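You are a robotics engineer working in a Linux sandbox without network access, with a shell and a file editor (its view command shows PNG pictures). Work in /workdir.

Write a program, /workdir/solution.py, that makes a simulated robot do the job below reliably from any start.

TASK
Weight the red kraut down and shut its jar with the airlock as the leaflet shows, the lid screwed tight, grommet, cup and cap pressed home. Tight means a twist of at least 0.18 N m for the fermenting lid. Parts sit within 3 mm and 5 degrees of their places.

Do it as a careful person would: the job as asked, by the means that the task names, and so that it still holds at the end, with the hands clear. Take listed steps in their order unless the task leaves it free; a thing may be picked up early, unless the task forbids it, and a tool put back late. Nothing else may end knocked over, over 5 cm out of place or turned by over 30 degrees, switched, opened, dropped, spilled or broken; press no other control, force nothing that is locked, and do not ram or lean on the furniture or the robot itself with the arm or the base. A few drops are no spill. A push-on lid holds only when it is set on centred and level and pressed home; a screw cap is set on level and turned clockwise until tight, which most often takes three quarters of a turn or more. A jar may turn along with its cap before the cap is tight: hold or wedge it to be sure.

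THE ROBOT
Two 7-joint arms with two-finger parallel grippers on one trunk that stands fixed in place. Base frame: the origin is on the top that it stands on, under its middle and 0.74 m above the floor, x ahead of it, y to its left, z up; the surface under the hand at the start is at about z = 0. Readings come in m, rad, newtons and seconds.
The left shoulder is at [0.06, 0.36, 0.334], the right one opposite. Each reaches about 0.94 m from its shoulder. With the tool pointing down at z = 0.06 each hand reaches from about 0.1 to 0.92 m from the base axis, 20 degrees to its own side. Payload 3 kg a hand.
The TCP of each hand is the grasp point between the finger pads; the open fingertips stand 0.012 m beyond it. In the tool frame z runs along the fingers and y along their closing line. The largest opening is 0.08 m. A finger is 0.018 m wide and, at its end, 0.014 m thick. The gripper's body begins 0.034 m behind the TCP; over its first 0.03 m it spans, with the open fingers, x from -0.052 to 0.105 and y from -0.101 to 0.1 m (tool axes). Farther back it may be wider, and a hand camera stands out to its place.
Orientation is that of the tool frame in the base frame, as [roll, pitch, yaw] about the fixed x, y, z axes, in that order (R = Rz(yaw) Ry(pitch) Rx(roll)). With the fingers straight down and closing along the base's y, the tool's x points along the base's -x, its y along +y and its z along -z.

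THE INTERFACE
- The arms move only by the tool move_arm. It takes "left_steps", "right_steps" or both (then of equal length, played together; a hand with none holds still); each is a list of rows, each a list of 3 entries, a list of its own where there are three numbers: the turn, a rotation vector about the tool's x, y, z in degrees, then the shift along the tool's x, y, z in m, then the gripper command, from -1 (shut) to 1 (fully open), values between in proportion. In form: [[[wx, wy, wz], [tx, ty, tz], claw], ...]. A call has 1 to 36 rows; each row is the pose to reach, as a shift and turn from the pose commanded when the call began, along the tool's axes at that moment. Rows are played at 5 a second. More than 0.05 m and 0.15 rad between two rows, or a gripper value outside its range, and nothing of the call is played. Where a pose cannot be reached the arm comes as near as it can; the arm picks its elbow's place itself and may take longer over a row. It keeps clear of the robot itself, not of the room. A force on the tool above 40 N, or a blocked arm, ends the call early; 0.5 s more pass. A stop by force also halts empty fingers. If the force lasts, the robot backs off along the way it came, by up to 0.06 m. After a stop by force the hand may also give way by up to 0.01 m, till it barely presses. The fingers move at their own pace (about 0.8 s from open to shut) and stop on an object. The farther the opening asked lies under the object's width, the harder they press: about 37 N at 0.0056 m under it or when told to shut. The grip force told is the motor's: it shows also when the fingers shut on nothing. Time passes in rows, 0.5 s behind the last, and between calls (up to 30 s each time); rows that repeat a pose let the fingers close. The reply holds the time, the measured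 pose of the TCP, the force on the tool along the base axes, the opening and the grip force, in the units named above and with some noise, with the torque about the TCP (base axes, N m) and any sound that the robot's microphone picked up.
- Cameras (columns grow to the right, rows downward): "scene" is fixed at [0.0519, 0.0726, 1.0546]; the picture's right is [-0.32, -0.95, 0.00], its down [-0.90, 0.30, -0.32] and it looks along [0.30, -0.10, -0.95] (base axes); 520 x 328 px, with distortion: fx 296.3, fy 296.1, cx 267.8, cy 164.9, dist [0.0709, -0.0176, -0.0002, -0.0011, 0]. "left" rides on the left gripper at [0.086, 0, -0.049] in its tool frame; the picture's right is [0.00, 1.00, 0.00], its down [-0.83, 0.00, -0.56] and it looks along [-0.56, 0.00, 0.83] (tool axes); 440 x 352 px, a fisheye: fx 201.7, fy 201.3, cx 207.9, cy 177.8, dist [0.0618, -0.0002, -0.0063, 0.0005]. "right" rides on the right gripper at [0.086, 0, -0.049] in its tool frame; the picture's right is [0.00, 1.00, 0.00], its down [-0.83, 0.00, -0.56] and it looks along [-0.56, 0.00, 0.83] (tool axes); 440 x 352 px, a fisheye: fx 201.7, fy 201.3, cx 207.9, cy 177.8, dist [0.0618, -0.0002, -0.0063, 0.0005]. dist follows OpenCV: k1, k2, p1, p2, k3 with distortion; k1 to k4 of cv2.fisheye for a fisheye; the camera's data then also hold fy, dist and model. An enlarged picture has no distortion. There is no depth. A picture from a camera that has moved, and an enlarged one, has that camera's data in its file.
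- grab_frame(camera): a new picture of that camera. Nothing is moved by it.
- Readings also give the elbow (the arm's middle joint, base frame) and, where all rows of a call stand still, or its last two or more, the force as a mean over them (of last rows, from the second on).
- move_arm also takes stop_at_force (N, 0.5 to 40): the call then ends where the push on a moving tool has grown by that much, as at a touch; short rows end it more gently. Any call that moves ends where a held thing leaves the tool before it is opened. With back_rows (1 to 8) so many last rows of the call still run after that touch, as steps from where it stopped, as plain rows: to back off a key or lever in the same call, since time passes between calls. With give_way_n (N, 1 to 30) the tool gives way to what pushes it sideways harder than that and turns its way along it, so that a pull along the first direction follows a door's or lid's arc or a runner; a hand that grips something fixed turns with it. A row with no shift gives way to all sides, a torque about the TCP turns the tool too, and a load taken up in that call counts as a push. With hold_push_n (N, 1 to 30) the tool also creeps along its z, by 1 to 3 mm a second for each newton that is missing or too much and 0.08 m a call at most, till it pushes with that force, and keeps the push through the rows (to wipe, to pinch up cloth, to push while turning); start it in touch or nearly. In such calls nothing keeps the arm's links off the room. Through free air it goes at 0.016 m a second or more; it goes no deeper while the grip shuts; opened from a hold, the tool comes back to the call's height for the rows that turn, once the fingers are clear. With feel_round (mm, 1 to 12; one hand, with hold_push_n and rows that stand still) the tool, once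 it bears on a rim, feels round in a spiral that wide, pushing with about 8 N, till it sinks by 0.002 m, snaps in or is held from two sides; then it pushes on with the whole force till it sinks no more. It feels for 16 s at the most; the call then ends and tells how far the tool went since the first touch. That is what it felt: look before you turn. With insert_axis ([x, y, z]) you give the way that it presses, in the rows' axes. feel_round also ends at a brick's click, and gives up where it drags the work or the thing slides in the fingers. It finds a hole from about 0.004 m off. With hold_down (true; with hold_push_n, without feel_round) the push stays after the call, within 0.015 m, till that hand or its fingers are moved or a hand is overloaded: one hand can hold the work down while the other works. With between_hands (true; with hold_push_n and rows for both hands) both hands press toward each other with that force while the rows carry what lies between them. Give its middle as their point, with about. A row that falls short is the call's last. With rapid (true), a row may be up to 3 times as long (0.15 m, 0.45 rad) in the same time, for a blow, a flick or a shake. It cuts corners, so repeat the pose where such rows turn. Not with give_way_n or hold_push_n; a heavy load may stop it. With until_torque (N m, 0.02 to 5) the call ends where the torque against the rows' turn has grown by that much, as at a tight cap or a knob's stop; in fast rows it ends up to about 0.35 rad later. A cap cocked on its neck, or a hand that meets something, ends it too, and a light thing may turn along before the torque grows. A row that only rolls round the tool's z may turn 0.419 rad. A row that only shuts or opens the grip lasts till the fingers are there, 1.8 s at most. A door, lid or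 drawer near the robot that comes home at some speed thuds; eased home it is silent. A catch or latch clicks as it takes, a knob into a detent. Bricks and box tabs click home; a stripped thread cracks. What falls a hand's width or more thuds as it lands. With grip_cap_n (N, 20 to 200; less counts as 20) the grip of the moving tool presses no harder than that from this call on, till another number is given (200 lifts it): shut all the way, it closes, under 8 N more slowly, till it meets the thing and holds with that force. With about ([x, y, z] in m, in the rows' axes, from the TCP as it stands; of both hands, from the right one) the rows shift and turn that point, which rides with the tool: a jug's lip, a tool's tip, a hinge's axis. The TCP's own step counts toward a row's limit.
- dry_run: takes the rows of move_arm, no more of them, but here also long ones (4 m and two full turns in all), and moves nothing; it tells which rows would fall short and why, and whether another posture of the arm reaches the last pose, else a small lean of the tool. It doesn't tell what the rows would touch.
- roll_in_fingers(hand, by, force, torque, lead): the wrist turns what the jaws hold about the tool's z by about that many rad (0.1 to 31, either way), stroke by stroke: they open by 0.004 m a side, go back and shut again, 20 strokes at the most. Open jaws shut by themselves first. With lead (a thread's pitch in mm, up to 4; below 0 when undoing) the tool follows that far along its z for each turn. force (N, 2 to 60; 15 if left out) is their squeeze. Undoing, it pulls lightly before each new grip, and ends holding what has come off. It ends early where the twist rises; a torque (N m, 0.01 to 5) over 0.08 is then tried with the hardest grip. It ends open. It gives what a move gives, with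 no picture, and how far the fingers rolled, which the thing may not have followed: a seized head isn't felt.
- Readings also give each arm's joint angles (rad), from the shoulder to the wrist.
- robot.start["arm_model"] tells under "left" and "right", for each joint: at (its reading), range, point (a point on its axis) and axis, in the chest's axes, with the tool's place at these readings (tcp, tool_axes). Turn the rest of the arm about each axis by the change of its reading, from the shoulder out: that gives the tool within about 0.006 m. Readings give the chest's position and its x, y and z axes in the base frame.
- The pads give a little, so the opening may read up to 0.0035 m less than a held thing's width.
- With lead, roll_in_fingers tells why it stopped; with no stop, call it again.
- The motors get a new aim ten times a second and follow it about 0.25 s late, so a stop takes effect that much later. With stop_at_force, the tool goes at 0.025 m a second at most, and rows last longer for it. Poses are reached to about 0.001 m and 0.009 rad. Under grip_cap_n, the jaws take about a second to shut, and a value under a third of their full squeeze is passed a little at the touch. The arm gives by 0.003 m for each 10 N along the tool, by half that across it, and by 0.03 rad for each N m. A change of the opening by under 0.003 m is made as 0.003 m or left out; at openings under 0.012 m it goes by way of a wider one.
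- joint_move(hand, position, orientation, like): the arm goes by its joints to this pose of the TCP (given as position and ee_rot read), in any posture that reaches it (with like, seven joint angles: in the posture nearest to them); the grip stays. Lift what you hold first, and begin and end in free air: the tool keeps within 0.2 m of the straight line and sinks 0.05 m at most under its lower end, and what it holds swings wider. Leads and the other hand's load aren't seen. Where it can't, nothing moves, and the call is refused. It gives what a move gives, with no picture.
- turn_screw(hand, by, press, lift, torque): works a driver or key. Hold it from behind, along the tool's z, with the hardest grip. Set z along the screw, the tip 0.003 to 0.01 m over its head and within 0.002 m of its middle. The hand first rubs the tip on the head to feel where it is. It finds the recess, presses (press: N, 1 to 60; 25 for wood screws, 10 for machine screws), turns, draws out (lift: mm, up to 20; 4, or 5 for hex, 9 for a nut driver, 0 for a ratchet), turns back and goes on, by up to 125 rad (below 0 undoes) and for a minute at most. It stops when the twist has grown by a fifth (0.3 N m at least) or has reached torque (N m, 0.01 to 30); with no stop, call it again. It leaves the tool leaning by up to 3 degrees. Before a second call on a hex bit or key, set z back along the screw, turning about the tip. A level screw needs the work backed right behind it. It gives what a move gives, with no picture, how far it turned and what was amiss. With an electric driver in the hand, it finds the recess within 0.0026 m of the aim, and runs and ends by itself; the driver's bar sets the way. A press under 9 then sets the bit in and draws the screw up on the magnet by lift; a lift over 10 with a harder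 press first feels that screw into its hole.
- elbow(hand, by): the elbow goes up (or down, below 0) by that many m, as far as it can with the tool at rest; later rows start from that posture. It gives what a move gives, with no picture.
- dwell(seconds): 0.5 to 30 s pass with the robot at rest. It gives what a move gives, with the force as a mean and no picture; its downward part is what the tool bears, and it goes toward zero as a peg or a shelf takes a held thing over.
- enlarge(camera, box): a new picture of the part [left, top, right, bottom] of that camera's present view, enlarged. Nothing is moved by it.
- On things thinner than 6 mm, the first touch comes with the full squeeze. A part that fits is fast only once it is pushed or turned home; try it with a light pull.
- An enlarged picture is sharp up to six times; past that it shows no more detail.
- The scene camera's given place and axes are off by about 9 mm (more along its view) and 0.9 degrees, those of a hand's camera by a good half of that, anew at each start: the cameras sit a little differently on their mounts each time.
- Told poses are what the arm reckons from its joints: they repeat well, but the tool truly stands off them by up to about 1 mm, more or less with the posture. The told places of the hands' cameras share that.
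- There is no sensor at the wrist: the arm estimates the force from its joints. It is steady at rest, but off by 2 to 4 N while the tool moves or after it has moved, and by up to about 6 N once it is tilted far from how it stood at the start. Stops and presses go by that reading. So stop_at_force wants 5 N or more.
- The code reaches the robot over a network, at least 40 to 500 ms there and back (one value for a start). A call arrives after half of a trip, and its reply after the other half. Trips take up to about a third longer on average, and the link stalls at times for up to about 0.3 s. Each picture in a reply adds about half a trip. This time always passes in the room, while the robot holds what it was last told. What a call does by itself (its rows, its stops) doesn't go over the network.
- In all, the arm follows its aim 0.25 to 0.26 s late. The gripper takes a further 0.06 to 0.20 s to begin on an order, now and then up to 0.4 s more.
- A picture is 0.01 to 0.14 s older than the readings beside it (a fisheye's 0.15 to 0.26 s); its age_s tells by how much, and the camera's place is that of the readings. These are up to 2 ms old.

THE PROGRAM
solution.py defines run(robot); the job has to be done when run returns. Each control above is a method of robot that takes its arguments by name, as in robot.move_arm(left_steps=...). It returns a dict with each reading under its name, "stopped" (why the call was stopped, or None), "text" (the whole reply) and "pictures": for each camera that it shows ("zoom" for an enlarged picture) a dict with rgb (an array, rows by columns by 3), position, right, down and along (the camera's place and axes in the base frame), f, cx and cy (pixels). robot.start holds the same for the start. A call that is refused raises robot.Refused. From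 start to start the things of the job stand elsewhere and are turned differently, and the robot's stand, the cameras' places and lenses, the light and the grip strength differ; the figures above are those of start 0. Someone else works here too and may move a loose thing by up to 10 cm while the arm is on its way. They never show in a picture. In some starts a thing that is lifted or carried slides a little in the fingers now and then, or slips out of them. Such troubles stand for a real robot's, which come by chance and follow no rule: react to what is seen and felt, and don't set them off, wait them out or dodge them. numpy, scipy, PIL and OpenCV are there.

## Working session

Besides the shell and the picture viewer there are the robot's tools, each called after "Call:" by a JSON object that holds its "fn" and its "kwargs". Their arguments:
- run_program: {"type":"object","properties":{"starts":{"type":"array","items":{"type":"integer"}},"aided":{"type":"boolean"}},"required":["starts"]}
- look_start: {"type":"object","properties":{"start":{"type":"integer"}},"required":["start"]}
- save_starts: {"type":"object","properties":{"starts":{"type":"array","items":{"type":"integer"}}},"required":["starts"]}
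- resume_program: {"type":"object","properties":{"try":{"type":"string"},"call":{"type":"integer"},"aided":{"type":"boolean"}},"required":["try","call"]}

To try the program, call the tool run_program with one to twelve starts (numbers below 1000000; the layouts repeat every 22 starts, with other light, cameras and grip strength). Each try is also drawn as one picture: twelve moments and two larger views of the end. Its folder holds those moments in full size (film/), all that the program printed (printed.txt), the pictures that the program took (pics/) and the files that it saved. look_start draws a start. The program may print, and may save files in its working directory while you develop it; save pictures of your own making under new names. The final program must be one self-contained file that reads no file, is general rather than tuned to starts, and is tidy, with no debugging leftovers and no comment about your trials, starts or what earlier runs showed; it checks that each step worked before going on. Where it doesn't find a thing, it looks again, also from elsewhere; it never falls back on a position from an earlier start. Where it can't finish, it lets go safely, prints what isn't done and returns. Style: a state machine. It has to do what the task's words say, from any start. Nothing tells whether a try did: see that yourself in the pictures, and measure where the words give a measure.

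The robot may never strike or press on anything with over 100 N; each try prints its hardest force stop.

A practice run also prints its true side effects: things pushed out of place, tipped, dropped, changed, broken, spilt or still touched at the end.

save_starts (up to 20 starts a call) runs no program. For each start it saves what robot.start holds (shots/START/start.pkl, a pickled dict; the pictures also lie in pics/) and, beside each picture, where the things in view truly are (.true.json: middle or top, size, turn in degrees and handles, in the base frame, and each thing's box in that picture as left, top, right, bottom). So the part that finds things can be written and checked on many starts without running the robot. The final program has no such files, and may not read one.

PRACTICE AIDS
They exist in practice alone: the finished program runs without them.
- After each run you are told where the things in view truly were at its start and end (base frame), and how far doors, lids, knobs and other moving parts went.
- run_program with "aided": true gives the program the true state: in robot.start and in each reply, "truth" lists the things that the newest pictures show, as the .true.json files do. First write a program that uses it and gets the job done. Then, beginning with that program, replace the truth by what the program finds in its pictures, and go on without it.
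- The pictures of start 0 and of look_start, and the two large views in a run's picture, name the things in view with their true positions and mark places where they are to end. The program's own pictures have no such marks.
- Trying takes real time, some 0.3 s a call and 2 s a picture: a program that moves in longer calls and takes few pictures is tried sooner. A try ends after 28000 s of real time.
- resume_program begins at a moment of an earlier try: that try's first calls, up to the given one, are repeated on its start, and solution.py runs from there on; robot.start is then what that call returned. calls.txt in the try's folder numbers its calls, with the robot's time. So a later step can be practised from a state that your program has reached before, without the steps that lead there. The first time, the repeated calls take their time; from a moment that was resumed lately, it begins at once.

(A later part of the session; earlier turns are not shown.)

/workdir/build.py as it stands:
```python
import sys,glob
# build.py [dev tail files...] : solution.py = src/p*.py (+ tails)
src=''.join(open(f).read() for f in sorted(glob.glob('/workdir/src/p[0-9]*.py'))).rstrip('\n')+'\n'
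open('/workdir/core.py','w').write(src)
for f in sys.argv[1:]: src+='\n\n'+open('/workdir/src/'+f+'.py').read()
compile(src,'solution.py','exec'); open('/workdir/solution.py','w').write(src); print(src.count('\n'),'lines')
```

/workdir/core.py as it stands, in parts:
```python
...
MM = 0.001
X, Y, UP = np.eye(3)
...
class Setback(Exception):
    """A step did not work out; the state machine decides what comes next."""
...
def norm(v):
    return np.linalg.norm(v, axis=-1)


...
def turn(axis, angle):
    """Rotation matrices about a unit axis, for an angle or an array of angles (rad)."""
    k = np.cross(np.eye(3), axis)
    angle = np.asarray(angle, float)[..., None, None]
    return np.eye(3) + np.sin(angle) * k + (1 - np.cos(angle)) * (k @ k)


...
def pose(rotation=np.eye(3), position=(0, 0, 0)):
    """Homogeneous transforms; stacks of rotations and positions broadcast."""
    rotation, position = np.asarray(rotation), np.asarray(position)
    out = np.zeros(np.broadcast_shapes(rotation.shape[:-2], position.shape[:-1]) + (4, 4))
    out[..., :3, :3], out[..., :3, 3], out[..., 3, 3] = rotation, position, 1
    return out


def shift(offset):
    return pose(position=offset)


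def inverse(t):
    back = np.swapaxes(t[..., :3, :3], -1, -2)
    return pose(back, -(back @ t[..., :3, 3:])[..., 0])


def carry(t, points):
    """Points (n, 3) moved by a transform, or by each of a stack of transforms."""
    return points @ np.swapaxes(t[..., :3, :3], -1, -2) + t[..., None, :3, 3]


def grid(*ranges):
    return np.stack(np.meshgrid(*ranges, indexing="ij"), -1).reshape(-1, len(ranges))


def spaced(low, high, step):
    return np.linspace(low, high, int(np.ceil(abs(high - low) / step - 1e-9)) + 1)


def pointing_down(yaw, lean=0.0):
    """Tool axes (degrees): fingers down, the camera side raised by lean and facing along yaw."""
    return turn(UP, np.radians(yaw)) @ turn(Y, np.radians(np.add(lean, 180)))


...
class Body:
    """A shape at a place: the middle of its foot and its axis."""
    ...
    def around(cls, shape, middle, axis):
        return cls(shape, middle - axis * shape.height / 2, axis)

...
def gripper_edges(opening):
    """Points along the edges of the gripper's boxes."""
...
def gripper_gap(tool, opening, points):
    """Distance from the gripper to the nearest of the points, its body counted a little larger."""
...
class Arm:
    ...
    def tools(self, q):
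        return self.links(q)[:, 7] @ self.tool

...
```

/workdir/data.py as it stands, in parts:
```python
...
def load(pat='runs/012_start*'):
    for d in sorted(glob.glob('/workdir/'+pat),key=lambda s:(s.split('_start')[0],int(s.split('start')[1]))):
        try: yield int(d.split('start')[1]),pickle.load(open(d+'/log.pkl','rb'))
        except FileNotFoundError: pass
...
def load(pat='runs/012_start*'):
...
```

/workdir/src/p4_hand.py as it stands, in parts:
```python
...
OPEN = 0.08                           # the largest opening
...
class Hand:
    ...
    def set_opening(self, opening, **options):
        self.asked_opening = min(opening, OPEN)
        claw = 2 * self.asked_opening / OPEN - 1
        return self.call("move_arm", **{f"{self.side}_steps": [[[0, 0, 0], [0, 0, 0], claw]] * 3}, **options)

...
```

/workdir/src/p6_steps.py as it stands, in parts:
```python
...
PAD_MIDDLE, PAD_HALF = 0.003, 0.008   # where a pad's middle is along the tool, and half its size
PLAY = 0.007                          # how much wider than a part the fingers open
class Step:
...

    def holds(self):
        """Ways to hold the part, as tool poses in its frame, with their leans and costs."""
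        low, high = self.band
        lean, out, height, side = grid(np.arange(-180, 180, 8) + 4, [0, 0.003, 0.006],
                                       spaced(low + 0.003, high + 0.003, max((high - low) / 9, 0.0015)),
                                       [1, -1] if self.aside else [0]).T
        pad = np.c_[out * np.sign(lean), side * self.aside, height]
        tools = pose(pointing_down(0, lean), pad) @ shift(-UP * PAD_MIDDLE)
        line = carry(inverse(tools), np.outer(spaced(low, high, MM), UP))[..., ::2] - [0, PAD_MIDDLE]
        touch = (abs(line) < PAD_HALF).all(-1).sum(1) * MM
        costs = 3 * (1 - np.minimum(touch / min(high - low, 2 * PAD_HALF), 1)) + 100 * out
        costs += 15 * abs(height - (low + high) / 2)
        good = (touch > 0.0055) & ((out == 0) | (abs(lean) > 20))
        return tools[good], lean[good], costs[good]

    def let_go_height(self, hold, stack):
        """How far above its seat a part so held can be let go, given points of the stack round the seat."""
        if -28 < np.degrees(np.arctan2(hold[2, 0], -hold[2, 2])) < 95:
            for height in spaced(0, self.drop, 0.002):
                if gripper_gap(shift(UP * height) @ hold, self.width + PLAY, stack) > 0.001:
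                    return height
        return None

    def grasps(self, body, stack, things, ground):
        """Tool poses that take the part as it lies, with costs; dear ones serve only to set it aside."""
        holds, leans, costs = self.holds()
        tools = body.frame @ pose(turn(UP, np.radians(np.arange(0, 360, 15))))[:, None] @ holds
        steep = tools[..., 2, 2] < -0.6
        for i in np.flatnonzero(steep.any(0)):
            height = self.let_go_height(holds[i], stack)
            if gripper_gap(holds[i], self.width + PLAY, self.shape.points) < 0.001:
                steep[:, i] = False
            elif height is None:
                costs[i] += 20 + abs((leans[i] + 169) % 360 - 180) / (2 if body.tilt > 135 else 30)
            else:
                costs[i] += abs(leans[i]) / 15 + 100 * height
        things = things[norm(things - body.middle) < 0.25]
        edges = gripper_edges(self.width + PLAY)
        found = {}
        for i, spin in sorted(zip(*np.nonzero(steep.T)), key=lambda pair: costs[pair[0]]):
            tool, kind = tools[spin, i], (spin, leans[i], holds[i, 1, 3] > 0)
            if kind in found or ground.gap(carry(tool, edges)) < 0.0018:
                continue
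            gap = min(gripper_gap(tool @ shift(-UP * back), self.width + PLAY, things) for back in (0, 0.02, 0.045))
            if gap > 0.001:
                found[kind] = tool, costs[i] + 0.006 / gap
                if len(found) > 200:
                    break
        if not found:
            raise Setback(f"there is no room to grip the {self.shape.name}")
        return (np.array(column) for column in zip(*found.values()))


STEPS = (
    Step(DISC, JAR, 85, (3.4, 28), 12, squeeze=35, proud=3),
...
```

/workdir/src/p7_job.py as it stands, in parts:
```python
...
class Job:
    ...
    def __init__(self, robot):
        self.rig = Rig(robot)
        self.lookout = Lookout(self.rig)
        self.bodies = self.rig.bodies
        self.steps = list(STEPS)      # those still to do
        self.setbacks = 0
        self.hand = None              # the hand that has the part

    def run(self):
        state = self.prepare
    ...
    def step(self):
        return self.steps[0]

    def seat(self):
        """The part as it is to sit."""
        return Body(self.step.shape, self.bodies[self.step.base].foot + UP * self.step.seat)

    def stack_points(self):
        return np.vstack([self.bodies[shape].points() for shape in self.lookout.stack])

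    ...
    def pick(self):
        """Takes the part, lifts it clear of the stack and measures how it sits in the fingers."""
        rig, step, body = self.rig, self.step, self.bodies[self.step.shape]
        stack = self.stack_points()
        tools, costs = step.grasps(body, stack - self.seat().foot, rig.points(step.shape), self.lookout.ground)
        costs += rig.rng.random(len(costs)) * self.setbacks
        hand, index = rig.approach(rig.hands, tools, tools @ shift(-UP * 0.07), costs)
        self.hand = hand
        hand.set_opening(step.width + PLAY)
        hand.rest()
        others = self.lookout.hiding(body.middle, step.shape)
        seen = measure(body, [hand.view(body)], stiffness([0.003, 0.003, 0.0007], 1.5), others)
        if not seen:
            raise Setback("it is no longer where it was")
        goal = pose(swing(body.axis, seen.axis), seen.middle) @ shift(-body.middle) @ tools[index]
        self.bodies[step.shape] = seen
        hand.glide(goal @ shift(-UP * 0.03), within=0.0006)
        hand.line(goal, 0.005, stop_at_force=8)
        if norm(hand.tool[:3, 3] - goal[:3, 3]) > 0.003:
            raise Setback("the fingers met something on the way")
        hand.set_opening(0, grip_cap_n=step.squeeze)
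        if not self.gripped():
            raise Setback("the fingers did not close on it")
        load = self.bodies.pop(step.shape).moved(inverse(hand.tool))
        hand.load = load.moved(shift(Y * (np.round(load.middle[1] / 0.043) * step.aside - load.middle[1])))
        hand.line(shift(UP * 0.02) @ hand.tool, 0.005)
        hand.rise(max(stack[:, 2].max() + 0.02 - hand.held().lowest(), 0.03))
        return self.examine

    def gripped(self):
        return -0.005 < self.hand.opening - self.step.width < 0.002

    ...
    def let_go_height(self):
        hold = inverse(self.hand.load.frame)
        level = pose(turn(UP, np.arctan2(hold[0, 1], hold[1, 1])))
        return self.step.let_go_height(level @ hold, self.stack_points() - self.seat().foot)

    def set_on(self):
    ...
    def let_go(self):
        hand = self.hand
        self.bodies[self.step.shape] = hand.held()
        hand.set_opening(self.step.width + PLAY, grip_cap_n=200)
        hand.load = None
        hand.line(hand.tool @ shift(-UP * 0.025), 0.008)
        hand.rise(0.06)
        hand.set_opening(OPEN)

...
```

```bash
cd /workdir && python3 - <<'E'
s=open('/tmp/t_plan.py').read()
s=s.replace("if kk==k][0]\n","if kk==k]\n        r=r[0] if r else Body.around(sh,np.array(L['truth'][NAME[sh]]['centre']),UP)\n",1)
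open('/tmp/t_plan.py','w').write(s)
E
time python3 /tmp/t_plan.py
```

```text
1
  packing disc tilt   0 n201 min 0.3 t0.5/1.0 r cost 1.1/0.3 lean -0 world 0 h 17.6 drop 0.0 q[ 0.9  0.5  0.4  2.1 -0.4  0.6 -0.2] | set 1.0 [ 0.5 -0.1  0.6  2.6  0.1  0.6 -0.8]
  weight       tilt  11 n201 min 0.9 t0.7/1.2 r cost 2.9/1.9 lean -8 world 6 h 28.6 drop 0.0 q[ 1.1  1.   0.3  1.  -0.2  1.2 -0.7] | set 0.7 [ 0.6 -0.4  0.4  2.8  0.2  0.9 -3.4]
  seal         tilt   0 n197 min 1.4 t1.4/1.8 l cost 1.8/1.4 lean -0 world 0 h 15.0 drop 0.0 q[ 0.4  0.1  0.2  2.7 -0.1  0.3  1. ] | set 0.5 [ 0.5  0.1  0.5  2.3 -0.1  0.7  1.3]
  lid          tilt   0 n201 min 0.3 t1.4/2.1 l cost 1.1/0.3 lean -0 world 0 h 34.9 drop 0.0 q[ 0.8  0.5  0.5  2.  -0.4  0.7  0.5] | set 0.5 [ 0.4  0.1  0.6  2.3 -0.1  0.8  0.3]
  grommet      tilt   1 n138 min 0.6 t4.3/4.7 l cost 1.5/0.6 lean -0 world 1 h 21.7 drop 0.002 q[ 0.9  0.9  0.3  1.4 -0.3  0.9  0.8] | set 0.5 [ 0.8 -0.   0.2  2.4  0.   0.8  1. ]
  cup          tilt  90 n 59 min 5.7 t1.3/1.5 l cost 6.4/5.7 lean 80 world 10 h 39.9 drop 0.0 q[ 0.8  0.7  0.3  1.7 -0.4  0.6  0.4] | set 0.6 [0.2 0.5 0.4 2.  0.8 1.8 0.6]
  bell         tilt   0 n201 min 1.4 t1.4/1.9 l cost 2.3/1.4 lean -0 world 0 h 31.0 drop 0.01 q[ 0.9  0.8  0.4  1.5 -0.4  0.9  0.7] | set 0.5 [ 0.5 -0.1  0.5  2.3  0.1  0.9  0.7]
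  cap          tilt   0 n201 min 0.3 t0.4/0.8 r cost 1.1/0.3 lean -0 world 0 h 16.7 drop 0.0 q[-0.4  0.   0.5  2.8 -0.   0.3 -0.7] | set 0.8 [ 0.5 -0.3  0.5  2.5  0.2  0.9 -0.2]
2
  packing disc tilt   0 n201 min 0.3 t0.8/2.1 r cost 2.5/1.6 lean -16 world 16 h 20.2 drop 0.0 q[ 0.9  0.7  0.5  1.8 -0.1  0.6 -1.1] | set 0.6 [ 0.7 -0.3  0.5  2.8  0.2  1.  -3.2]
  weight       tilt   0 n201 min 0.9 t0.6/1.1 r cost 1.8/0.9 lean -0 world 0 h 26.9 drop 0.0 q[ 0.9  0.9  0.3  1.4 -0.3  0.9  0. ] | set 1.2 [ 0.5 -0.1  0.7  2.6  0.1  0.7  0. ]
  seal         tilt   0 n201 min 1.4 t1.1/1.5 r cost 2.1/1.4 lean -0 world 0 h 15.0 drop 0.0 q[ 0.7  0.5  0.4  2.1 -0.3  0.6  0.8] | set 0.6 [ 0.8 -0.1  0.5  2.6  0.1  0.6 -1.4]
  lid          tilt   0 n201 min 0.3 t1.0/1.7 l cost 1.1/0.3 lean -0 world 0 h 34.9 drop 0.0 q[ 0.8  0.5  0.4  2.1 -0.3  0.7  0.2] | set 0.9 [ 0.6 -0.2  0.5  2.6  0.1  0.7  0.7]
  grommet      tilt   0 n 52 min 1.3 t1.3/1.5 r cost 1.7/1.3 lean -0 world 0 h 24.6 drop 0.0 q[ 0.3  0.2  0.2  2.6 -0.1  0.4  0.4] | set 1.1 [ 0.5 -0.2  0.6  2.5  0.1  0.7  0. ]
  cup          tilt  90 n 58 min 5.2 t1.1/1.3 l cost 6.6/5.7 lean 80 world 10 h 39.9 drop 0.0 q[ 1.   1.   0.3  1.1 -0.3  1.2 -3.1] | set 0.5 [0.5 0.4 0.2 2.  0.7 1.9 0.5]
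  bell         tilt   0 n165 min 1.4 t1.4/1.8 l cost 2.4/1.4 lean -0 world 0 h 31.0 drop 0.01 q[ 1.   1.   0.3  1.2 -0.3  1.   0.1] | set 0.8 [ 0.6 -0.3  0.5  2.5  0.2  0.9  0.5]
  cap          tilt   0 n136 min 0.3 t2.6/2.9 l cost 1.0/0.3 lean -0 world 0 h 16.7 drop 0.0 q[ 0.6  0.5  0.4  2.1 -0.3  0.6 -0.1] | set 0.8 [ 0.6 -0.3  0.5  2.5  0.2  0.9  0.5]
3
  packing disc tilt  12 n201 min 0.3 t0.7/2.7 
  weight       tilt   0 n201 min 0.9 t0.6/1.1 r cost 1.8/0.9 lean -0 world 0 h 26.9 drop 0.0 q[ 1.   0.9  0.4  1.4 -0.3  0.9 -0.4] | set 0.4 [ 0.4  0.1  0.4  2.3 -0.1  0.7  0.2]
  seal         tilt   0 n201 min 0.8 t1.3/1.7 r cost 1.5/0.8 lean -0 world 0 h 13.5 drop 0.0 q[ 0.7  0.5  0.4  2.1 -0.3  0.6 -1. ] | set 0.5 [ 0.5 -0.3  0.4  2.8  0.2  0.6 -2.9]
  lid          tilt   0 n201 min 0.3 t1.2/1.8 l cost 1.0/0.3 lean -0 world 0 h 34.9 drop 0.0 q[ 0.8  0.5  0.4  2.1 -0.3  0.6  0.4] | set 0.4 [ 0.4  0.1  0.4  2.3 -0.1  0.8  0.4]
  grommet      tilt   0 n178 min 0.6 t3.8/4.2 l cost 1.4/0.6 lean -0 world 0 h 21.7 drop 0.002 q[ 0.9  0.8  0.4  1.5 -0.4  0.9  0.1] | set 0.4 [ 0.5  0.1  0.5  2.3 -0.1  0.8 -0.1]
  cup          tilt 107 n 53 min 7.0 t1.3/1.5 r cost 7.9/7.0 lean 88 world 25 h 43.8 drop 0.0 q[ 0.2  0.1 -0.4  2.7  0.5  0.7 -2.2] | set 0.6 [-0.   0.3  0.3  2.2  1.1  1.7  0.6]
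  bell         tilt   0 n201 min 1.4 t1.5/1.9 l cost 2.2/1.4 lean -0 world 0 h 31.0 drop 0.01 q[ 0.8  0.7  0.4  1.7 -0.3  0.8  0.2] | set 0.4 [ 0.4 -0.1  0.4  2.3  0.1  0.9  1. ]
  cap          tilt  19 n201 min 0.3 t0.6/1.0 r cost 0.7/0.3 lean -0 world 19 h 16.7 drop 0.0 q[-0.1  0.2  0.   2.4  0.2  0.7  0.8] | set 0.4 [ 0.  -0.   0.9  2.2  0.   0.9  0.1]
4
  packing disc tilt   0 n201 min 0.3 t0.5/1.8 r cost 2.3/1.4 lean -16 world 16 h 20.2 drop 0.0 q[ 0.5  0.7  0.9  2.3 -0.7  0.4 -0.5] | set 0.5 [ 0.5 -0.2  0.5  2.7  0.4  0.9 -2.6]
  weight       tilt   0 n201 min 0.9 t0.6/1.1 r cost 1.8/0.9 lean -0 world 0 h 26.9 drop 0.0 q[ 0.9  0.8  0.4  1.5 -0.4  0.9 -0.1] | set 0.7 [ 1.  -0.   0.   2.5  0.   0.7 -0. ]
  seal         tilt   1 n193 min 0.8 t2.1/2.5 l cost 1.2/0.8 lean -0 world 1 h 13.5 drop 0.0 q[ 0.4  0.2  0.2  2.6 -0.1  0.3  0.7] | set 0.5 [ 0.8  0.   0.1  2.4 -0.   0.7  1.2]
  lid          tilt   0 n201 min 0.3 t1.0/1.6 l cost 1.1/0.3 lean -0 world 0 h 34.9 drop 0.0 q[ 0.8  0.5  0.5  2.1 -0.3  0.7  0.5] | set 0.6 [ 0.4 -0.3  0.8  2.6  0.3  0.7 -1.9]
  grommet      tilt   0 n154 min 0.7 t5.3/5.7 r cost 1.2/0.7 lean -0 world 0 h 21.7 drop 0.002 q[ 0.1  0.1  0.3  2.7 -0.1  0.3 -0.1] | set 0.6 [ 0.7 -0.1  0.4  2.5  0.   0.7 -0.3]
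  cup          tilt  90 n 58 min 4.4 t1.2/1.4 r cost 4.8/4.4 lean 56 world 34 h 41.0 drop 0.0 q[ 0.   0.2 -0.   2.5  0.6  0.9 -2.7] | set 0.5 [0.3 0.3 0.3 2.  0.5 1.7 0.5]
  bell         tilt   0 n177 min 1.4 t12.0/12.5 l cost 2.1/1.4 lean -0 world 0 h 31.0 drop 0.01 q[ 0.7  0.5  0.4  2.1 -0.3  0.6  0.8] | set 0.5 [ 0.6 -0.2  0.4  2.4  0.1  0.9  0.4]
  cap          tilt   0 n201 min 0.3 t0.4/0.8 l cost 1.2/0.3 lean -0 world 0 h 16.7 drop 0.0 q[ 0.9  0.9  0.3  1.4 -0.3  0.9  0.3] | set 0.5 [ 0.5 -0.1  0.4  2.4  0.1  0.9  0.4]
5
  packing disc tilt   0 n201 min 0.3 t0.7/2.5 r cost 3.0/2.2 lean -24 world 24 h 25.5 drop 0.0 q[ 0.7  0.6  0.6  2.2 -0.   0.2 -0.9] | set 0.6 [ 0.7 -0.2  0.5  2.6  0.5  1.  -2.6]
  weight       tilt   0 n201 min 1.3 t0.6/1.2 r cost 2.2/1.3 lean -0 world 0 h 28.7 drop 0.0 q[ 1.   0.9  0.4  1.4 -0.3  0.9  0.1] | set 0.7 [ 0.8 -0.1  0.5  2.5  0.1  0.7 -0.8]
  seal         tilt   0 n201 min 1.4 t1.2/1.7 r cost 2.1/1.4 lean -0 world 0 h 15.0 drop 0.0 q[ 0.7  0.5  0.4  2.  -0.3  0.6  0.5] | set 0.5 [ 0.8  0.1  0.4  2.4 -0.   0.7 -0.6]
  lid          tilt   0 n201 min 0.3 t0.9/1.4 l cost 1.0/0.3 lean -0 world 0 h 34.9 drop 0.0 q[ 0.8  0.5  0.4  2.1 -0.3  0.7  0.1] | set 1.3 [ 0.6 -0.2  0.5  2.6  0.1  0.7  0.4]
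  grommet      tilt   0 n 25 min 1.5 t1.1/1.2 r cost 1.9/1.5 lean -0 world 0 h 24.6 drop 0.0 q[ 0.1  0.2  0.1  2.6 -0.1  0.4 -0.2] | set 0.7 [ 0.5 -0.1  0.6  2.4  0.   0.8  0.1]
  cup          tilt  90 n 58 min 4.6 t1.1/1.3 l cost 6.1/5.1 lean 72 world 18 h 40.3 drop 0.0 q[ 1.   0.7  0.3  1.7 -0.8  0.6  1.2] | set 0.5 [0.3 0.3 0.4 2.1 0.6 1.8 0.5]
  bell there is no room to grip the bell
  cap          tilt   0 n201 min 0.3 t0.4/0.8 r cost 1.0/0.3 lean -0 world 0 h 16.7 drop 0.0 q[-0.3  0.   0.3  2.8 -0.   0.3 -0.7] | set 0.6 [ 0.6 -0.2  0.6  2.4  0.1  0.9 -0.2]
6
  packing disc tilt   0 n201 min 0.3 t0.7/1.2 r cost 0.9/0.3 lean -0 world 0 h 17.6 drop 0.0 q[ 0.7  0.4  0.4  2.3 -0.3  0.5 -0.3] | set 2.8 [-0.7  1.   1.8  2.8 -1.1  1.1 -0.3]
  weight       tilt   0 n201 min 0.9 t0.6/1.3 r cost 1.7/0.9 lean -0 world 0 h 26.9 drop 0.0 q[ 0.8  0.5  0.5  2.1 -0.4  0.6 -0.3] | set 2.7 [ 0.2 -0.4  1.   2.7  0.5  0.8 -0.3]
  seal         tilt   0 n201 min 0.8 t0.9/1.3 l cost 1.3/0.8 lean -0 world 0 h 13.5 drop 0.0 q[ 0.1  0.1  0.2  2.7 -0.1  0.3 -1.5] | set 0.5 [ 0.7  0.1  0.5  2.3 -0.1  0.7 -0.1]
  lid          tilt   1 n201 min 0.3 t0.9/1.7 l cost 1.2/0.3 lean -0 world 1 h 34.9 drop 0.0 q[ 1.   0.7  0.4  1.7 -0.4  0.8 -0.8] | set 0.6 [ 0.7  0.1  0.5  2.3 -0.1  0.7  0.2]
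  grommet      tilt   0 n112 min 0.6 t4.4/4.7 r cost 1.2/0.6 lean -0 world 0 h 21.7 drop 0.002 q[-0.1  0.1  0.4  2.8 -0.   0.3  0.3] | set 2.4 [ 0.3 -0.4  0.9  2.7  0.5  0.8 -0.3]
  cup          tilt  90 n 10 min 11.0 t1.9/2.1 r cost 13.1/11.0 lean 72 world 23 h 22.9 drop 0.0 q[-0.8 -0.   0.8  2.8  0.5  0.7 -3.5] | set 0.5 [0.3 0.3 0.3 2.2 0.5 1.8 0.4]
  bell         tilt  90 n  8 min 7.4 t2.4/2.5 l cost 8.8/7.4 lean 72 world 18 h 28.9 drop 0.012 q[ 1.2  1.1  0.1  1.1  0.   0.7 -0.4] | set 0.6 [0.4 0.4 0.4 1.9 0.7 1.8 0.7]
  cap          tilt   3 n147 min 0.4 t1.5/1.9 l cost 1.1/0.4 lean -0 world 3 h 19.3 drop 0.0 q[ 0.8  0.8  0.4  1.6 -0.4  0.9  0.8] | set 0.5 [ 0.7 -0.1  0.5  2.3  0.   0.9  0.4]
9
  packing disc tilt   1 n201 min 0.3 t0.6/1.9 r cost 3.0/2.2 lean -24 world 24 h 25.5 drop 0.0 q[ 0.6  0.6  0.7  2.2  0.1  0.3 -1.3] | set 0.5 [ 0.4 -0.1  0.6  2.5  0.5  1.  -2.5]
  weight       tilt   0 n201 min 0.9 t0.6/1.2 r cost 1.9/0.9 lean -0 world 0 h 26.9 drop 0.0 q[ 1.   0.9  0.4  1.3 -0.4  1.  -0.4] | set 0.5 [ 0.6  0.1  0.4  2.4 -0.   0.7 -0.3]
  seal         tilt   0 n201 min 0.8 t1.4/1.8 l cost 1.4/0.8 lean -0 world 0 h 13.5 drop 0.0 q[ 0.1  0.1  0.4  2.8 -0.1  0.3 -1.5] | set 0.4 [ 0.4  0.1  0.5  2.4 -0.1  0.7 -0.1]
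  lid          tilt   0 n201 min 0.3 t1.0/1.5 l cost 1.0/0.3 lean -0 world 0 h 34.9 drop 0.0 q[ 0.8  0.4  0.4  2.2 -0.3  0.6  0.2] | set 0.5 [ 0.6  0.   0.3  2.4 -0.   0.7 -0.1]
  grommet      tilt   0 n159 min 0.6 t1.1/1.6 l cost 1.5/0.6 lean -0 world 0 h 21.7 drop 0.002 q[ 1.   0.9  0.4  1.4 -0.4  0.9 -0.9] | set 0.4 [ 0.1  0.   0.9  2.4 -0.   0.8  0.2]
  cup          tilt  89 n  1 min 26.6 t12.7/12.8 r cost 27.1/26.6 lean -112 world 23 h 20.9 drop None q[ 0.2  0.3  0.4  2.4  0.3  0.7 -2.5]
  bell         tilt   0 n201 min 1.4 t1.4/1.9 l cost 2.3/1.4 lean -0 world 0 h 31.0 drop 0.01 q[ 0.9  0.9  0.4  1.4 -0.3  0.9  1.1] | set 0.4 [ 0.6 -0.1  0.3  2.3  0.   0.9  0.1]
  cap          tilt   0 n201 min 0.3 t0.4/0.8 l cost 1.1/0.3 lean -0 world 0 h 16.7 drop 0.0 q[ 0.8  0.8  0.3  1.5 -0.3  0.9  0.4] | set 0.4 [ 0.4 -0.1  0.4  2.4  0.1  0.9  0.6]
11
  packing disc tilt  10 n201 min 0.3 t0.7/1.9 r cost 2.5/1.4 lean -16 world 19 h 20.2 drop 0.0 q[ 0.9  0.5  0.5  2.2 -1.2  0.3  0.8] | set 0.5 [ 0.5 -0.1  0.6  2.6  0.4  0.9 -2.6]
  weight       tilt   0 n201 min 0.9 t0.7/1.2 r cost 1.7/0.9 lean -0 world 0 h 26.9 drop 0.0 q[ 0.8  0.6  0.4  2.  -0.3  0.7 -0.1] | set 0.5 [ 0.5  0.1  0.5  2.4 -0.1  0.7 -0.2]
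  seal         tilt   0 n201 min 0.8 t0.9/1.3 l cost 1.4/0.8 lean -0 world 0 h 13.5 drop 0.0 q[-0.1  0.1  0.2  2.8 -0.1  0.3 -1.4] | set 0.5 [ 0.6  0.   0.4  2.4 -0.   0.7 -0.8]
  lid          tilt   0 n156 min 0.3 t8.4/8.9 l cost 1.0/0.3 lean -0 world 0 h 34.9 drop 0.0 q[ 0.8  0.4  0.4  2.2 -0.3  0.6  0.6] | set 0.7 [ 0.5 -0.1  0.4  2.5  0.   0.7  0.4]
  grommet      tilt   0 n184 min 0.6 t2.9/3.5 l cost 1.3/0.6 lean -0 world 0 h 21.7 drop 0.002 q[ 0.8  0.7  0.3  1.7 -0.3  0.8 -0. ] | set 0.6 [ 0.5 -0.1  0.4  2.5  0.1  0.7  0.6]
  cup          tilt  90 n 49 min 5.1 t1.5/1.7 r cost 6.8/5.5 lean 72 world 18 h 40.3 drop 0.0 q[-0.3  0.2  0.5  2.7 -1.7 -0.1  1.1] | set 0.5 [0.2 0.4 0.3 2.  0.7 1.7 0.6]
  bell         tilt   0 n201 min 1.4 t1.3/1.9 l cost 2.3/1.4 lean -0 world 0 h 31.0 drop 0.01 q[ 0.9  0.9  0.3  1.4 -0.3  0.9  0.5] | set 0.5 [ 0.5 -0.2  0.4  2.4  0.1  0.9  0.3]
  cap          tilt  18 n106 min 1.1 t5.7/6.0 r cost 1.6/1.1 lean -0 world 18 h 22.0 drop 0.0 q[ 0.4  0.3  0.3  2.4 -0.5  0.8  0.8] | set 0.4 [ 0.7 -0.1  0.4  2.3  0.   0.9 -0.3]
14
  packing disc tilt   0 n201 min 0.3 t0.5/1.1 r cost 1.0/0.3 lean -0 world 0 h 17.6 drop 0.0 q[ 0.8  0.7  0.4  1.8 -0.3  0.7 -0. ] | set 2.7 [-0.3 -0.8  1.3  2.7  1.   1.  -0.6]
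  weight       tilt   0 n201 min 1.3 t0.5/1.4 r cost 2.1/1.3 lean -0 world 0 h 28.7 drop 0.0 q[ 0.9  0.6  0.5  2.  -0.4  0.7 -0.3] | set 2.7 [-0.4 -0.8  1.2  2.7  0.9  1.  -0.1]
  seal         tilt   0 n201 min 0.8 t1.9/2.3 l cost 1.3/0.8 lean -0 world 0 h 13.5 drop 0.0 q[ 0.4  0.2  0.3  2.6 -0.1  0.4  0.1] | set 0.5 [ 0.6  0.2  0.5  2.2 -0.2  0.7  0.4]
  lid          tilt   0 n 96 min 0.3 t12.5/12.9 l cost 1.1/0.3 lean -0 world 0 h 34.9 drop 0.0 q[ 0.8  0.6  0.5  1.8 -0.4  0.8 -2.5] | set 0.6 [ 0.7  0.2  0.5  2.1 -0.2  0.8  0.2]
  grommet      tilt   0 n201 min 0.6 t0.8/1.4 l cost 1.9/0.6 lean -0 world 0 h 21.7 drop 0.002 q[ 1.2  1.2  0.1  0.7 -0.1  1.2  0.3] | set 0.5 [ 0.6  0.2  0.5  2.1 -0.2  0.8  0.5]
  cup          tilt   0 n 29 min 2.1 t3.3/3.3 r cost 2.6/2.1 lean -24 world 24 h 42.1 drop 0.0 q[-0.3  0.4  0.1  2.1  0.5  0.8 -2.4] | set 0.5 [ 0.6 -0.6  0.3  2.8  0.2  1.3 -3.2]
  bell         tilt   0 n201 min 1.4 t2.3/2.7 l cost 2.2/1.4 lean -0 world 0 h 31.0 drop 0.01 q[ 0.7  0.8  0.4  1.6 -0.3  0.9  1.2] | set 0.5 [ 0.6  0.1  0.6  2.  -0.1  1.   0.2]
  cap          tilt   0 n201 min 0.3 t0.5/1.1 l cost 1.3/0.3 lean -0 world 0 h 16.7 drop 0.0 q[ 1.   1.   0.3  1.1 -0.3  1.  -0. ] | set 0.5 [ 0.7  0.1  0.5  2.1 -0.1  1.   0.2]
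17
  packing disc tilt   0 n131 min 0.3 t6.2/6.5 r cost 1.1/0.3 lean -0 world 0 h 17.6 drop 0.0 q[ 0.8  0.4  0.5  2.3 -0.4  0.5 -2.7] | set 0.9 [ 0.5 -0.1  0.7  2.5  0.1  0.7 -0.5]
  weight       tilt   0 n201 min 0.9 t0.5/0.9 r cost 1.8/0.9 lean -0 world 0 h 26.9 drop 0.0 q[ 1.   0.9  0.4  1.4 -0.3  0.9 -0.5] | set 0.9 [ 0.6 -0.1  0.6  2.5  0.1  0.7  0. ]
  seal         tilt   0 n201 min 1.4 t1.3/1.7 l cost 1.9/1.4 lean -0 world 0 h 15.0 drop 0.0 q[ 0.2  0.1  0.4  2.7 -0.1  0.3 -1.4] | set 0.5 [ 0.6  0.   0.5  2.4 -0.   0.7 -0.7]
  lid          tilt   0 n201 min 0.3 t0.9/1.6 l cost 1.1/0.3 lean -0 world 0 h 34.9 drop 0.0 q[ 0.8  0.5  0.4  2.1 -0.3  0.7  0.2] | set 0.7 [ 0.6 -0.1  0.5  2.5  0.   0.7  0.3]
  grommet there is no room to grip the grommet
  cup          tilt  89 n 33 min 8.8 t2.8/3.0 r cost 9.2/8.8 lean 88 world 17 h 43.8 drop 0.0 q[ 0.5  0.2  0.1  2.5 -0.1  0.8  1.6] | set 0.5 [0.2 0.4 0.3 2.1 0.8 1.9 0.5]
  bell         tilt   0 n113 min 1.4 t3.6/3.9 r cost 1.8/1.4 lean -0 world 0 h 31.0 drop 0.01 q[ 0.2  0.1  0.2  2.7 -0.   0.4 -0.1] | set 0.8 [ 0.6 -0.2  0.5  2.4  0.1  0.9 -0.1]
  cap          tilt   0 n201 min 0.3 t0.4/0.8 r cost 0.8/0.3 lean -0 world 0 h 16.7 drop 0.0 q[-0.   0.1  0.1  2.7 -0.   0.3 -0.4] | set 0.7 [ 0.6 -0.2  0.5  2.4  0.1  0.9 -0.1]

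real	2m13.055s
user	4m0.660s
sys	0m2.862s
```

```bash
cd /workdir && python3 - <<'E'
s=open('src/p6_steps.py').read()
old=s[s.index('        found = {}\n'):s.index('        if not found:')]
new='''        found, blocked = {}, {}
        for i, spin in sorted(zip(*np.nonzero(steep.T)), key=lambda pair: costs[pair[0]]):
            tool, kind = tools[spin, i], (spin, leans[i], holds[i, 1, 3] > 0)
            if kind in found or any(norm(tool[:3, 3] - place) < depth for place, depth in blocked.get(kind, ())):
                continue
            gap = 0.02 if ground.gap(carry(tool, edges)) > 0.0018 else 0
            for back in (0, 0.02, 0.045):
                if gap > 0.001:
                    gap = min(gap, gripper_gap(tool @ shift(-UP * back), self.width + PLAY, things))
            if gap > 0.001:
                found[kind] = tool, costs[i] + 0.006 / gap
            else:
                blocked.setdefault(kind, []).append((tool[:3, 3], 0.001 - gap))
'''
s=s.replace(old,new).replace("abs(leans[i]) / 15 + 100 * height","abs(leans[i]) / 15 + 250 * height")
open('src/p6_steps.py','w').write(s)
s=open('/tmp/t_plan.py').read()
s=s.replace("        try:\n            tools","        try:\n            if sys.argv[1:] and f'{k}{st.shape.name[-4:]}' not in sys.argv: raise Setback('-')\n            tools").replace("out+=f'  {st.shape.name} {e}\\n'","out+=f'  {st.shape.name} {e} {b.foot*1e3} {b.axis}\\n'*(str(e)!='-')")
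open('/tmp/t_plan.py','w').write(s)
E
python3 build.py devlog; python3 /tmp/t_plan.py 3disc 5bell 17mmet 9cup 4bell 14lid 4disc 9disc
```

```text
1695 lines
1
2
3
  packing disc tilt  12 n263 min 0.3 t0.7/3.0 r cost 22.5/21.8 lean -32 world 23 h 19.9 drop None q[ 0.6  0.6  0.7  2.2  0.   0.3 -1.5]
4
  packing disc tilt   0 n255 min 0.3 t0.6/2.0 r cost 2.3/1.4 lean -16 world 16 h 20.2 drop 0.0 q[ 0.5  0.7  0.9  2.3 -0.7  0.4 -0.5] | set 0.5 [ 0.5 -0.2  0.5  2.7  0.4  0.9 -2.6]
  bell         tilt   0 n177 min 2.2 t2.8/3.3 l cost 2.8/2.2 lean -0 world 0 h 39.3 drop 0.002 q[ 0.7  0.5  0.4  2.1 -0.3  0.7  0.8] | set 0.5 [ 0.6 -0.2  0.4  2.3  0.1  1.   0.2]
5
  bell there is no room to grip the bell [ 421.95 -116.56    9.92] [ 0.13  0.99 -0.  ]
6
9
  packing disc tilt   1 n264 min 0.3 t0.6/1.9 r cost 3.0/2.2 lean -24 world 24 h 25.5 drop 0.0 q[ 0.6  0.6  0.7  2.2  0.1  0.3 -1.3] | set 0.5 [ 0.4 -0.1  0.6  2.5  0.5  1.  -2.5]
  cup          tilt  89 n  1 min 26.6 t1.4/1.5 r cost 27.1/26.6 lean -112 world 23 h 20.9 drop None q[ 0.2  0.3  0.4  2.4  0.3  0.7 -2.5]
11
14
  lid          tilt   0 n 96 min 0.3 t1.4/1.7 l cost 1.1/0.3 lean -0 world 0 h 34.9 drop 0.0 q[ 0.8  0.6  0.5  1.8 -0.4  0.8 -2.5] | set 0.6 [ 0.7  0.2  0.5  2.1 -0.2  0.8  0.2]
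17
  grommet there is no room to grip the grommet [ 269.57 -381.76   21.09] [ 0.01 -0.01 -1.  ]
```

```bash
cd /workdir && python3 - <<'E'
s=open('src/p6_steps.py').read()
old=s[s.index('    def holds(self):'):s.index('STEPS = (')]
new='''    def holds(self):
        """Ways to hold the part: tool poses in its frame, with their leans, widths and costs."""
        low, high = self.band
        lean, out, height, side = grid(np.arange(-176, 180, 8), [0, 0.003, 0.006],
                                       spaced(low - 0.003, high + 0.003, max((high - low) / 12, 0.0015)),
                                       [1, -1] if self.aside else [0]).T
        pad = np.c_[out * np.sign(lean), side * self.aside, height]
        tools = pose(pointing_down(0, lean), pad) @ shift(-UP * PAD_MIDDLE)
        line = carry(inverse(tools), np.outer(spaced(low, high, MM), UP))[..., ::2] - [0, PAD_MIDDLE]
        touch = (abs(line) < PAD_HALF).all(-1).sum(1) * MM
        costs = 3 * (1 - np.minimum(touch / min(high - low, 2 * PAD_HALF), 1)) + 100 * out
        costs += 15 * abs(height - (low + high) / 2)
        good = (touch > 0.0055) & ((out == 0) | (abs(lean) > 20))
        holds = [(tool, angle, self.width, cost) for tool, angle, cost in zip(tools[good], lean[good], costs[good])]
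        if self.shape.radius < OPEN / 2:
            radius, height = self.shape.profile.T
            end = min(radius[height == 0].max(), radius[height == self.shape.height].max())
            endways = pose(turn(X, np.pi / 2), UP * self.shape.height / 2)
            holds += [(endways @ shift(-UP * (PAD_MIDDLE + out)), 180, self.shape.height, 3 + 200 * out)
                      for out in np.arange(0, end + 0.003, 0.002)]
        return map(np.array, zip(*holds))

    def let_go_height(self, hold, stack):
        """How far above its seat a part so held can be let go, given points of the stack round the seat."""
        if abs(hold[2, 1]) < 0.2 and -28 < np.degrees(np.arctan2(hold[2, 0], -hold[2, 2])) < 95:
            for height in spaced(0, self.drop, 0.002):
                if gripper_gap(shift(UP * height) @ hold, self.width + PLAY, stack) > 0.001:
                    return height
        return None

    def grasps(self, body, stack, things, ground):
        """Tool poses, widths and costs to take the part as it lies; dear ones serve only to set it aside."""
        holds, leans, widths, costs = self.holds()
        tools = body.frame @ pose(turn(UP, np.radians(np.arange(0, 360, 10))))[:, None] @ holds
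        steep = tools[..., 2, 2] < -0.6
        for i in np.flatnonzero(steep.any(0)):
            height = self.let_go_height(holds[i], stack)
            if gripper_gap(holds[i], widths[i] + PLAY, self.shape.points) < 0.001:
                steep[:, i] = False
            elif height is None:
                costs[i] += 20 + abs((leans[i] + 169) % 360 - 180) / (2 if body.tilt > 135 else 60)
            else:
                costs[i] += abs(leans[i]) / 15 + 250 * height
        things = things[norm(things - body.middle) < 0.25]
        edges = {width: gripper_edges(width + PLAY) for width in set(widths)}
        found, blocked = {}, {}
        for i, spin in sorted(zip(*np.nonzero(steep.T)), key=lambda pair: costs[pair[0]]):
            tool, kind = tools[spin, i], (spin, leans[i], holds[i, 1, 3] > 0.03)
            if kind in found or any(norm(tool[:3, 3] - place) < depth for place, depth in blocked.get(kind, ())):
                continue
            gap = 0.02 if ground.gap(carry(tool, edges[widths[i]])) > 0.0018 else 0
            for back in (0, 0.02, 0.045):
                if gap > 0.001:
                    gap = min(gap, gripper_gap(tool @ shift(-UP * back), widths[i] + PLAY, things))
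            if gap > 0.001:
                found[kind] = tool, widths[i], costs[i] + 0.006 / gap
            else:
                blocked.setdefault(kind, []).append((tool[:3, 3], 0.001 - gap))
        if not found:
            raise Setback("there is no room to grip it")
        return map(np.array, zip(*found.values()))


'''
s=s.replace(old,new)
open('src/p6_steps.py','w').write(s)
s=open('src/p7_job.py').read()
s=s.replace("tools, costs = step.grasps(","tools, widths, costs = step.grasps(")
s=s.replace('''        self.hand = hand
        hand.set_opening(step.width + PLAY)
''','''        self.hand, self.width = hand, widths[index]
        hand.set_opening(self.width + PLAY)
''')
s=s.replace("self.hand.opening - self.step.width <","self.hand.opening - self.width <").replace("self.step.width + PLAY","self.width + PLAY")
s=s.replace('''        self.hand = None              # the hand that has the part
''','''        self.hand = None              # the hand that has the part
        self.width = 0                # of the part, where it is gripped
''')
s=s.replace('''        hold = inverse(self.hand.load.frame)
        level = pose(turn(UP, np.arctan2(hold[0, 1], hold[1, 1])))
        return self.step.let_go_height(level @ hold, self.stack_points() - self.seat().foot)
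''','''        return self.step.let_go_height(inverse(self.hand.load.frame), self.stack_points() - self.seat().foot)
''')
open('src/p7_job.py','w').write(s)
s=open('/tmp/t_plan.py').read()
s=s.replace("tools,costs=st","tools,widths,costs=st").replace("h {hold[2,3]*1e3:.1f}","h {hold[2,3]*1e3:.1f} w {widths[i]*1e3:.0f}")
open('/tmp/t_plan.py','w').write(s)
E
python3 build.py devlog; python3 /tmp/t_plan.py 3disc 5bell 17mmet 9cup 4bell 6cup 6bell 1seal| grep -v '^[0-9]*$'
```

```text
1701 lines
  seal         tilt   0 n298 min 1.4 t2.1/2.6 l cost 1.8/1.4 lean -0 world 0 h 15.0 w 8 drop 0.0 q[ 0.4  0.2  0.2  2.6 -0.1  0.4  1.4] | set 0.5 [ 0.5  0.1  0.5  2.3 -0.1  0.7  1.3]
  packing disc tilt  12 n395 min 0.3 t1.2/4.6 r cost 21.8/21.0 lean -32 world 23 h 19.3 w 12 drop None q[ 0.6  0.6  0.7  2.2  0.   0.3 -1.5]
  bell         tilt   0 n275 min 2.3 t4.8/5.4 l cost 2.9/2.3 lean -0 world 0 h 37.3 w 19 drop 0.004 q[ 0.7  0.5  0.4  2.1 -0.3  0.6  0.8] | set 0.5 [ 0.6 -0.1  0.4  2.3  0.1  0.9  0.2]
  bell         tilt  90 n  1 min 28.5 t4.5/4.5 r cost 29.0/28.5 lean -174 world 0 h 18.8 w 38 drop None q[ 0.4  0.2  0.2  2.6 -0.1  0.4  0.8]
  cup          tilt  90 n  8 min 26.1 t2.6/2.7 l cost 27.0/26.1 lean 178 world 0 h 33.0 w 66 drop None q[ 0.9  0.9  0.3  1.4 -0.3  0.9 -0.4]
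  bell         tilt  90 n  8 min 9.2 t4.5/4.6 l cost 10.6/9.2 lean 72 world 18 h 29.0 w 19 drop 0.012 q[ 1.2  1.1  0.1  1.1  0.   0.7 -0.4] | set 0.6 [0.4 0.4 0.4 1.9 0.7 1.8 0.7]
  cup          tilt  89 n  4 min 24.5 t2.9/3.0 r cost 25.0/24.5 lean -112 world 23 h 21.3 w 35 drop None q[ 0.2  0.3  0.4  2.4  0.3  0.7 -2.5]
  grommet      tilt 179 n 36 min 96.1 t1.4/1.7 l cost 97.0/96.1 lean 160 world 20 h 4.2 w 28 drop None q[ 0.9  0.9  0.4  1.5 -0.1  0.5 -0.9]
```

Call:
{"fn": "run_program", "kwargs": {"starts": [1,18], "aided": true}}

```text
start 1: the program ran to its end; ended at 386 s after 248 calls; force stops 1, the hardest at 60 N; side effects: kraut disc is still touched; picture: runs/014_start1/film.png
truly, at the start (base frame, m): kraut jar middle [0.272, -0.041, 0.061], turned 98.0 degrees; packing disc middle [0.177, 0.197, 0.025], turned 3.0 degrees; pickling weight middle [0.278, 0.356, 0.021], turned 136.0 degrees; jar seal middle [0.376, 0.135, 0.015], turned 152.0 degrees; airlock bell middle [0.283, -0.312, 0.029], turned 122.0 degrees; fermenting lid middle [0.235, -0.216, 0.03], turned -89.0 degrees; rubber grommet middle [0.328, -0.31, 0.02], turned -25.0 degrees; airlock cup middle [0.434, -0.257, 0.028], turned -57.0 degrees; airlock cap middle [0.427, -0.324, 0.023], turned 166.0 degrees; kraut jar leaflet middle [0.582, 0.037, 0.133], turned -87.0 degrees; kraut jar parts board middle [0.311, -0.245, 0.015], turned -89.0 degrees; blue t-shirt middle [0.285, -0.566, 0.028], its own corners (two of the hem, then the upper outer ends) [[0.222, -0.548, 0.002], [0.251, -0.635, 0.002], [0.281, -0.662, 0.001], [0.241, -0.484, 0.001]], the middle of its top edge [0.385, -0.587, 0.002], 20% lying open
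truly, at the end (base frame, m): kraut jar middle [0.272, -0.05, 0.061], turned 78.0 degrees; packing disc middle [0.27, -0.051, 0.104], turned 61.0 degrees; pickling weight middle [0.278, 0.356, 0.021], turned 136.0 degrees; jar seal middle [0.376, 0.135, 0.015], turned 152.0 degrees; airlock bell middle [0.283, -0.312, 0.029], turned 122.0 degrees; fermenting lid middle [0.235, -0.216, 0.03], turned -89.0 degrees; rubber grommet middle [0.328, -0.31, 0.02], turned -25.0 degrees; airlock cup middle [0.434, -0.257, 0.028], turned -57.0 degrees; airlock cap middle [0.427, -0.324, 0.023], turned 166.0 degrees; kraut jar parts board middle [0.311, -0.245, 0.015], turned -89.0 degrees; kraut jar parts board middle [0.315, 0.23, 0.005], turned -90.0 degrees; kraut jar leaflet middle [0.582, 0.037, 0.133], turned -87.0 degrees
packing disc: it does not go down to its seat
packing disc: it does not go down to its seat
packing disc: it does not go down to its seat
packing disc: it does not go down to its seat
packing disc: it does not go down to its seat
packing disc: it does not go down to its seat
packing disc: it does not go down to its seat
packing disc: it does not go down to its seat
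packing disc: it does not go down to its seat
packing disc: it does not go down to its seat
Not done: packing disc, weight, seal, lid, grommet, cup, bell, cap

start 18: the program ran to its end; ended at 311 s after 253 calls; force stops 0; side effects: none; picture: runs/014_start18/film.png
truly, at the start (base frame, m): kraut jar middle [0.279, 0.009, 0.061], turned -114.0 degrees; packing disc middle [0.243, 0.167, 0.025], turned -153.0 degrees; pickling weight middle [0.334, 0.309, 0.024], turned -58.0 degrees; jar seal middle [0.38, 0.194, 0.015], turned -86.0 degrees; airlock bell middle [0.405, -0.231, 0.029], turned 176.0 degrees; fermenting lid middle [0.253, -0.194, 0.03], turned 156.0 degrees; rubber grommet middle [0.263, -0.298, 0.02], turned -169.0 degrees; airlock cup middle [0.38, -0.148, 0.028], turned -171.0 degrees; airlock cap middle [0.447, -0.299, 0.023], turned -49.0 degrees; kraut jar leaflet middle [0.579, 0.055, 0.133], turned -89.0 degrees; kraut jar parts board middle [0.298, 0.228, 0.005], turned -86.0 degrees
truly, at the end (base frame, m): kraut jar middle [0.285, -0.003, 0.061], turned -137.0 degrees; packing disc middle [0.283, -0.004, 0.103], turned -11.0 degrees; pickling weight middle [0.334, 0.309, 0.024], turned -58.0 degrees; jar seal middle [0.38, 0.194, 0.015], turned -86.0 degrees; airlock bell middle [0.405, -0.231, 0.029], turned 176.0 degrees; fermenting lid middle [0.253, -0.194, 0.03], turned 156.0 degrees; rubber grommet middle [0.263, -0.298, 0.02], turned -169.0 degrees; airlock cup middle [0.38, -0.148, 0.028], turned -171.0 degrees; airlock cap middle [0.447, -0.299, 0.023], turned -49.0 degrees; blue t-shirt middle [0.285, -0.566, 0.028], its own corners (two of the hem, then the upper outer ends) [[0.222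, -0.548, 0.002], [0.251, -0.635, 0.002], [0.281, -0.662, 0.001], [0.241, -0.484, 0.001]], the middle of its top edge [0.385, -0.587, 0.002], 20% lying open; kraut jar parts board middle [0.315, -0.23, 0.015], turned -90.0 degrees
packing disc: it does not go down to its seat
packing disc: it does not go down to its seat
packing disc: it does not go down to its seat
packing disc: it does not go down to its seat
packing disc: it does not go down to its seat
packing disc: it does not go down to its seat
packing disc: it does not sit right
packing disc: the jar is not found
packing disc: the jar is not found
packing disc: the jar is not found
Not done: packing disc, weight, seal, lid, grommet, cup, bell, cap
```

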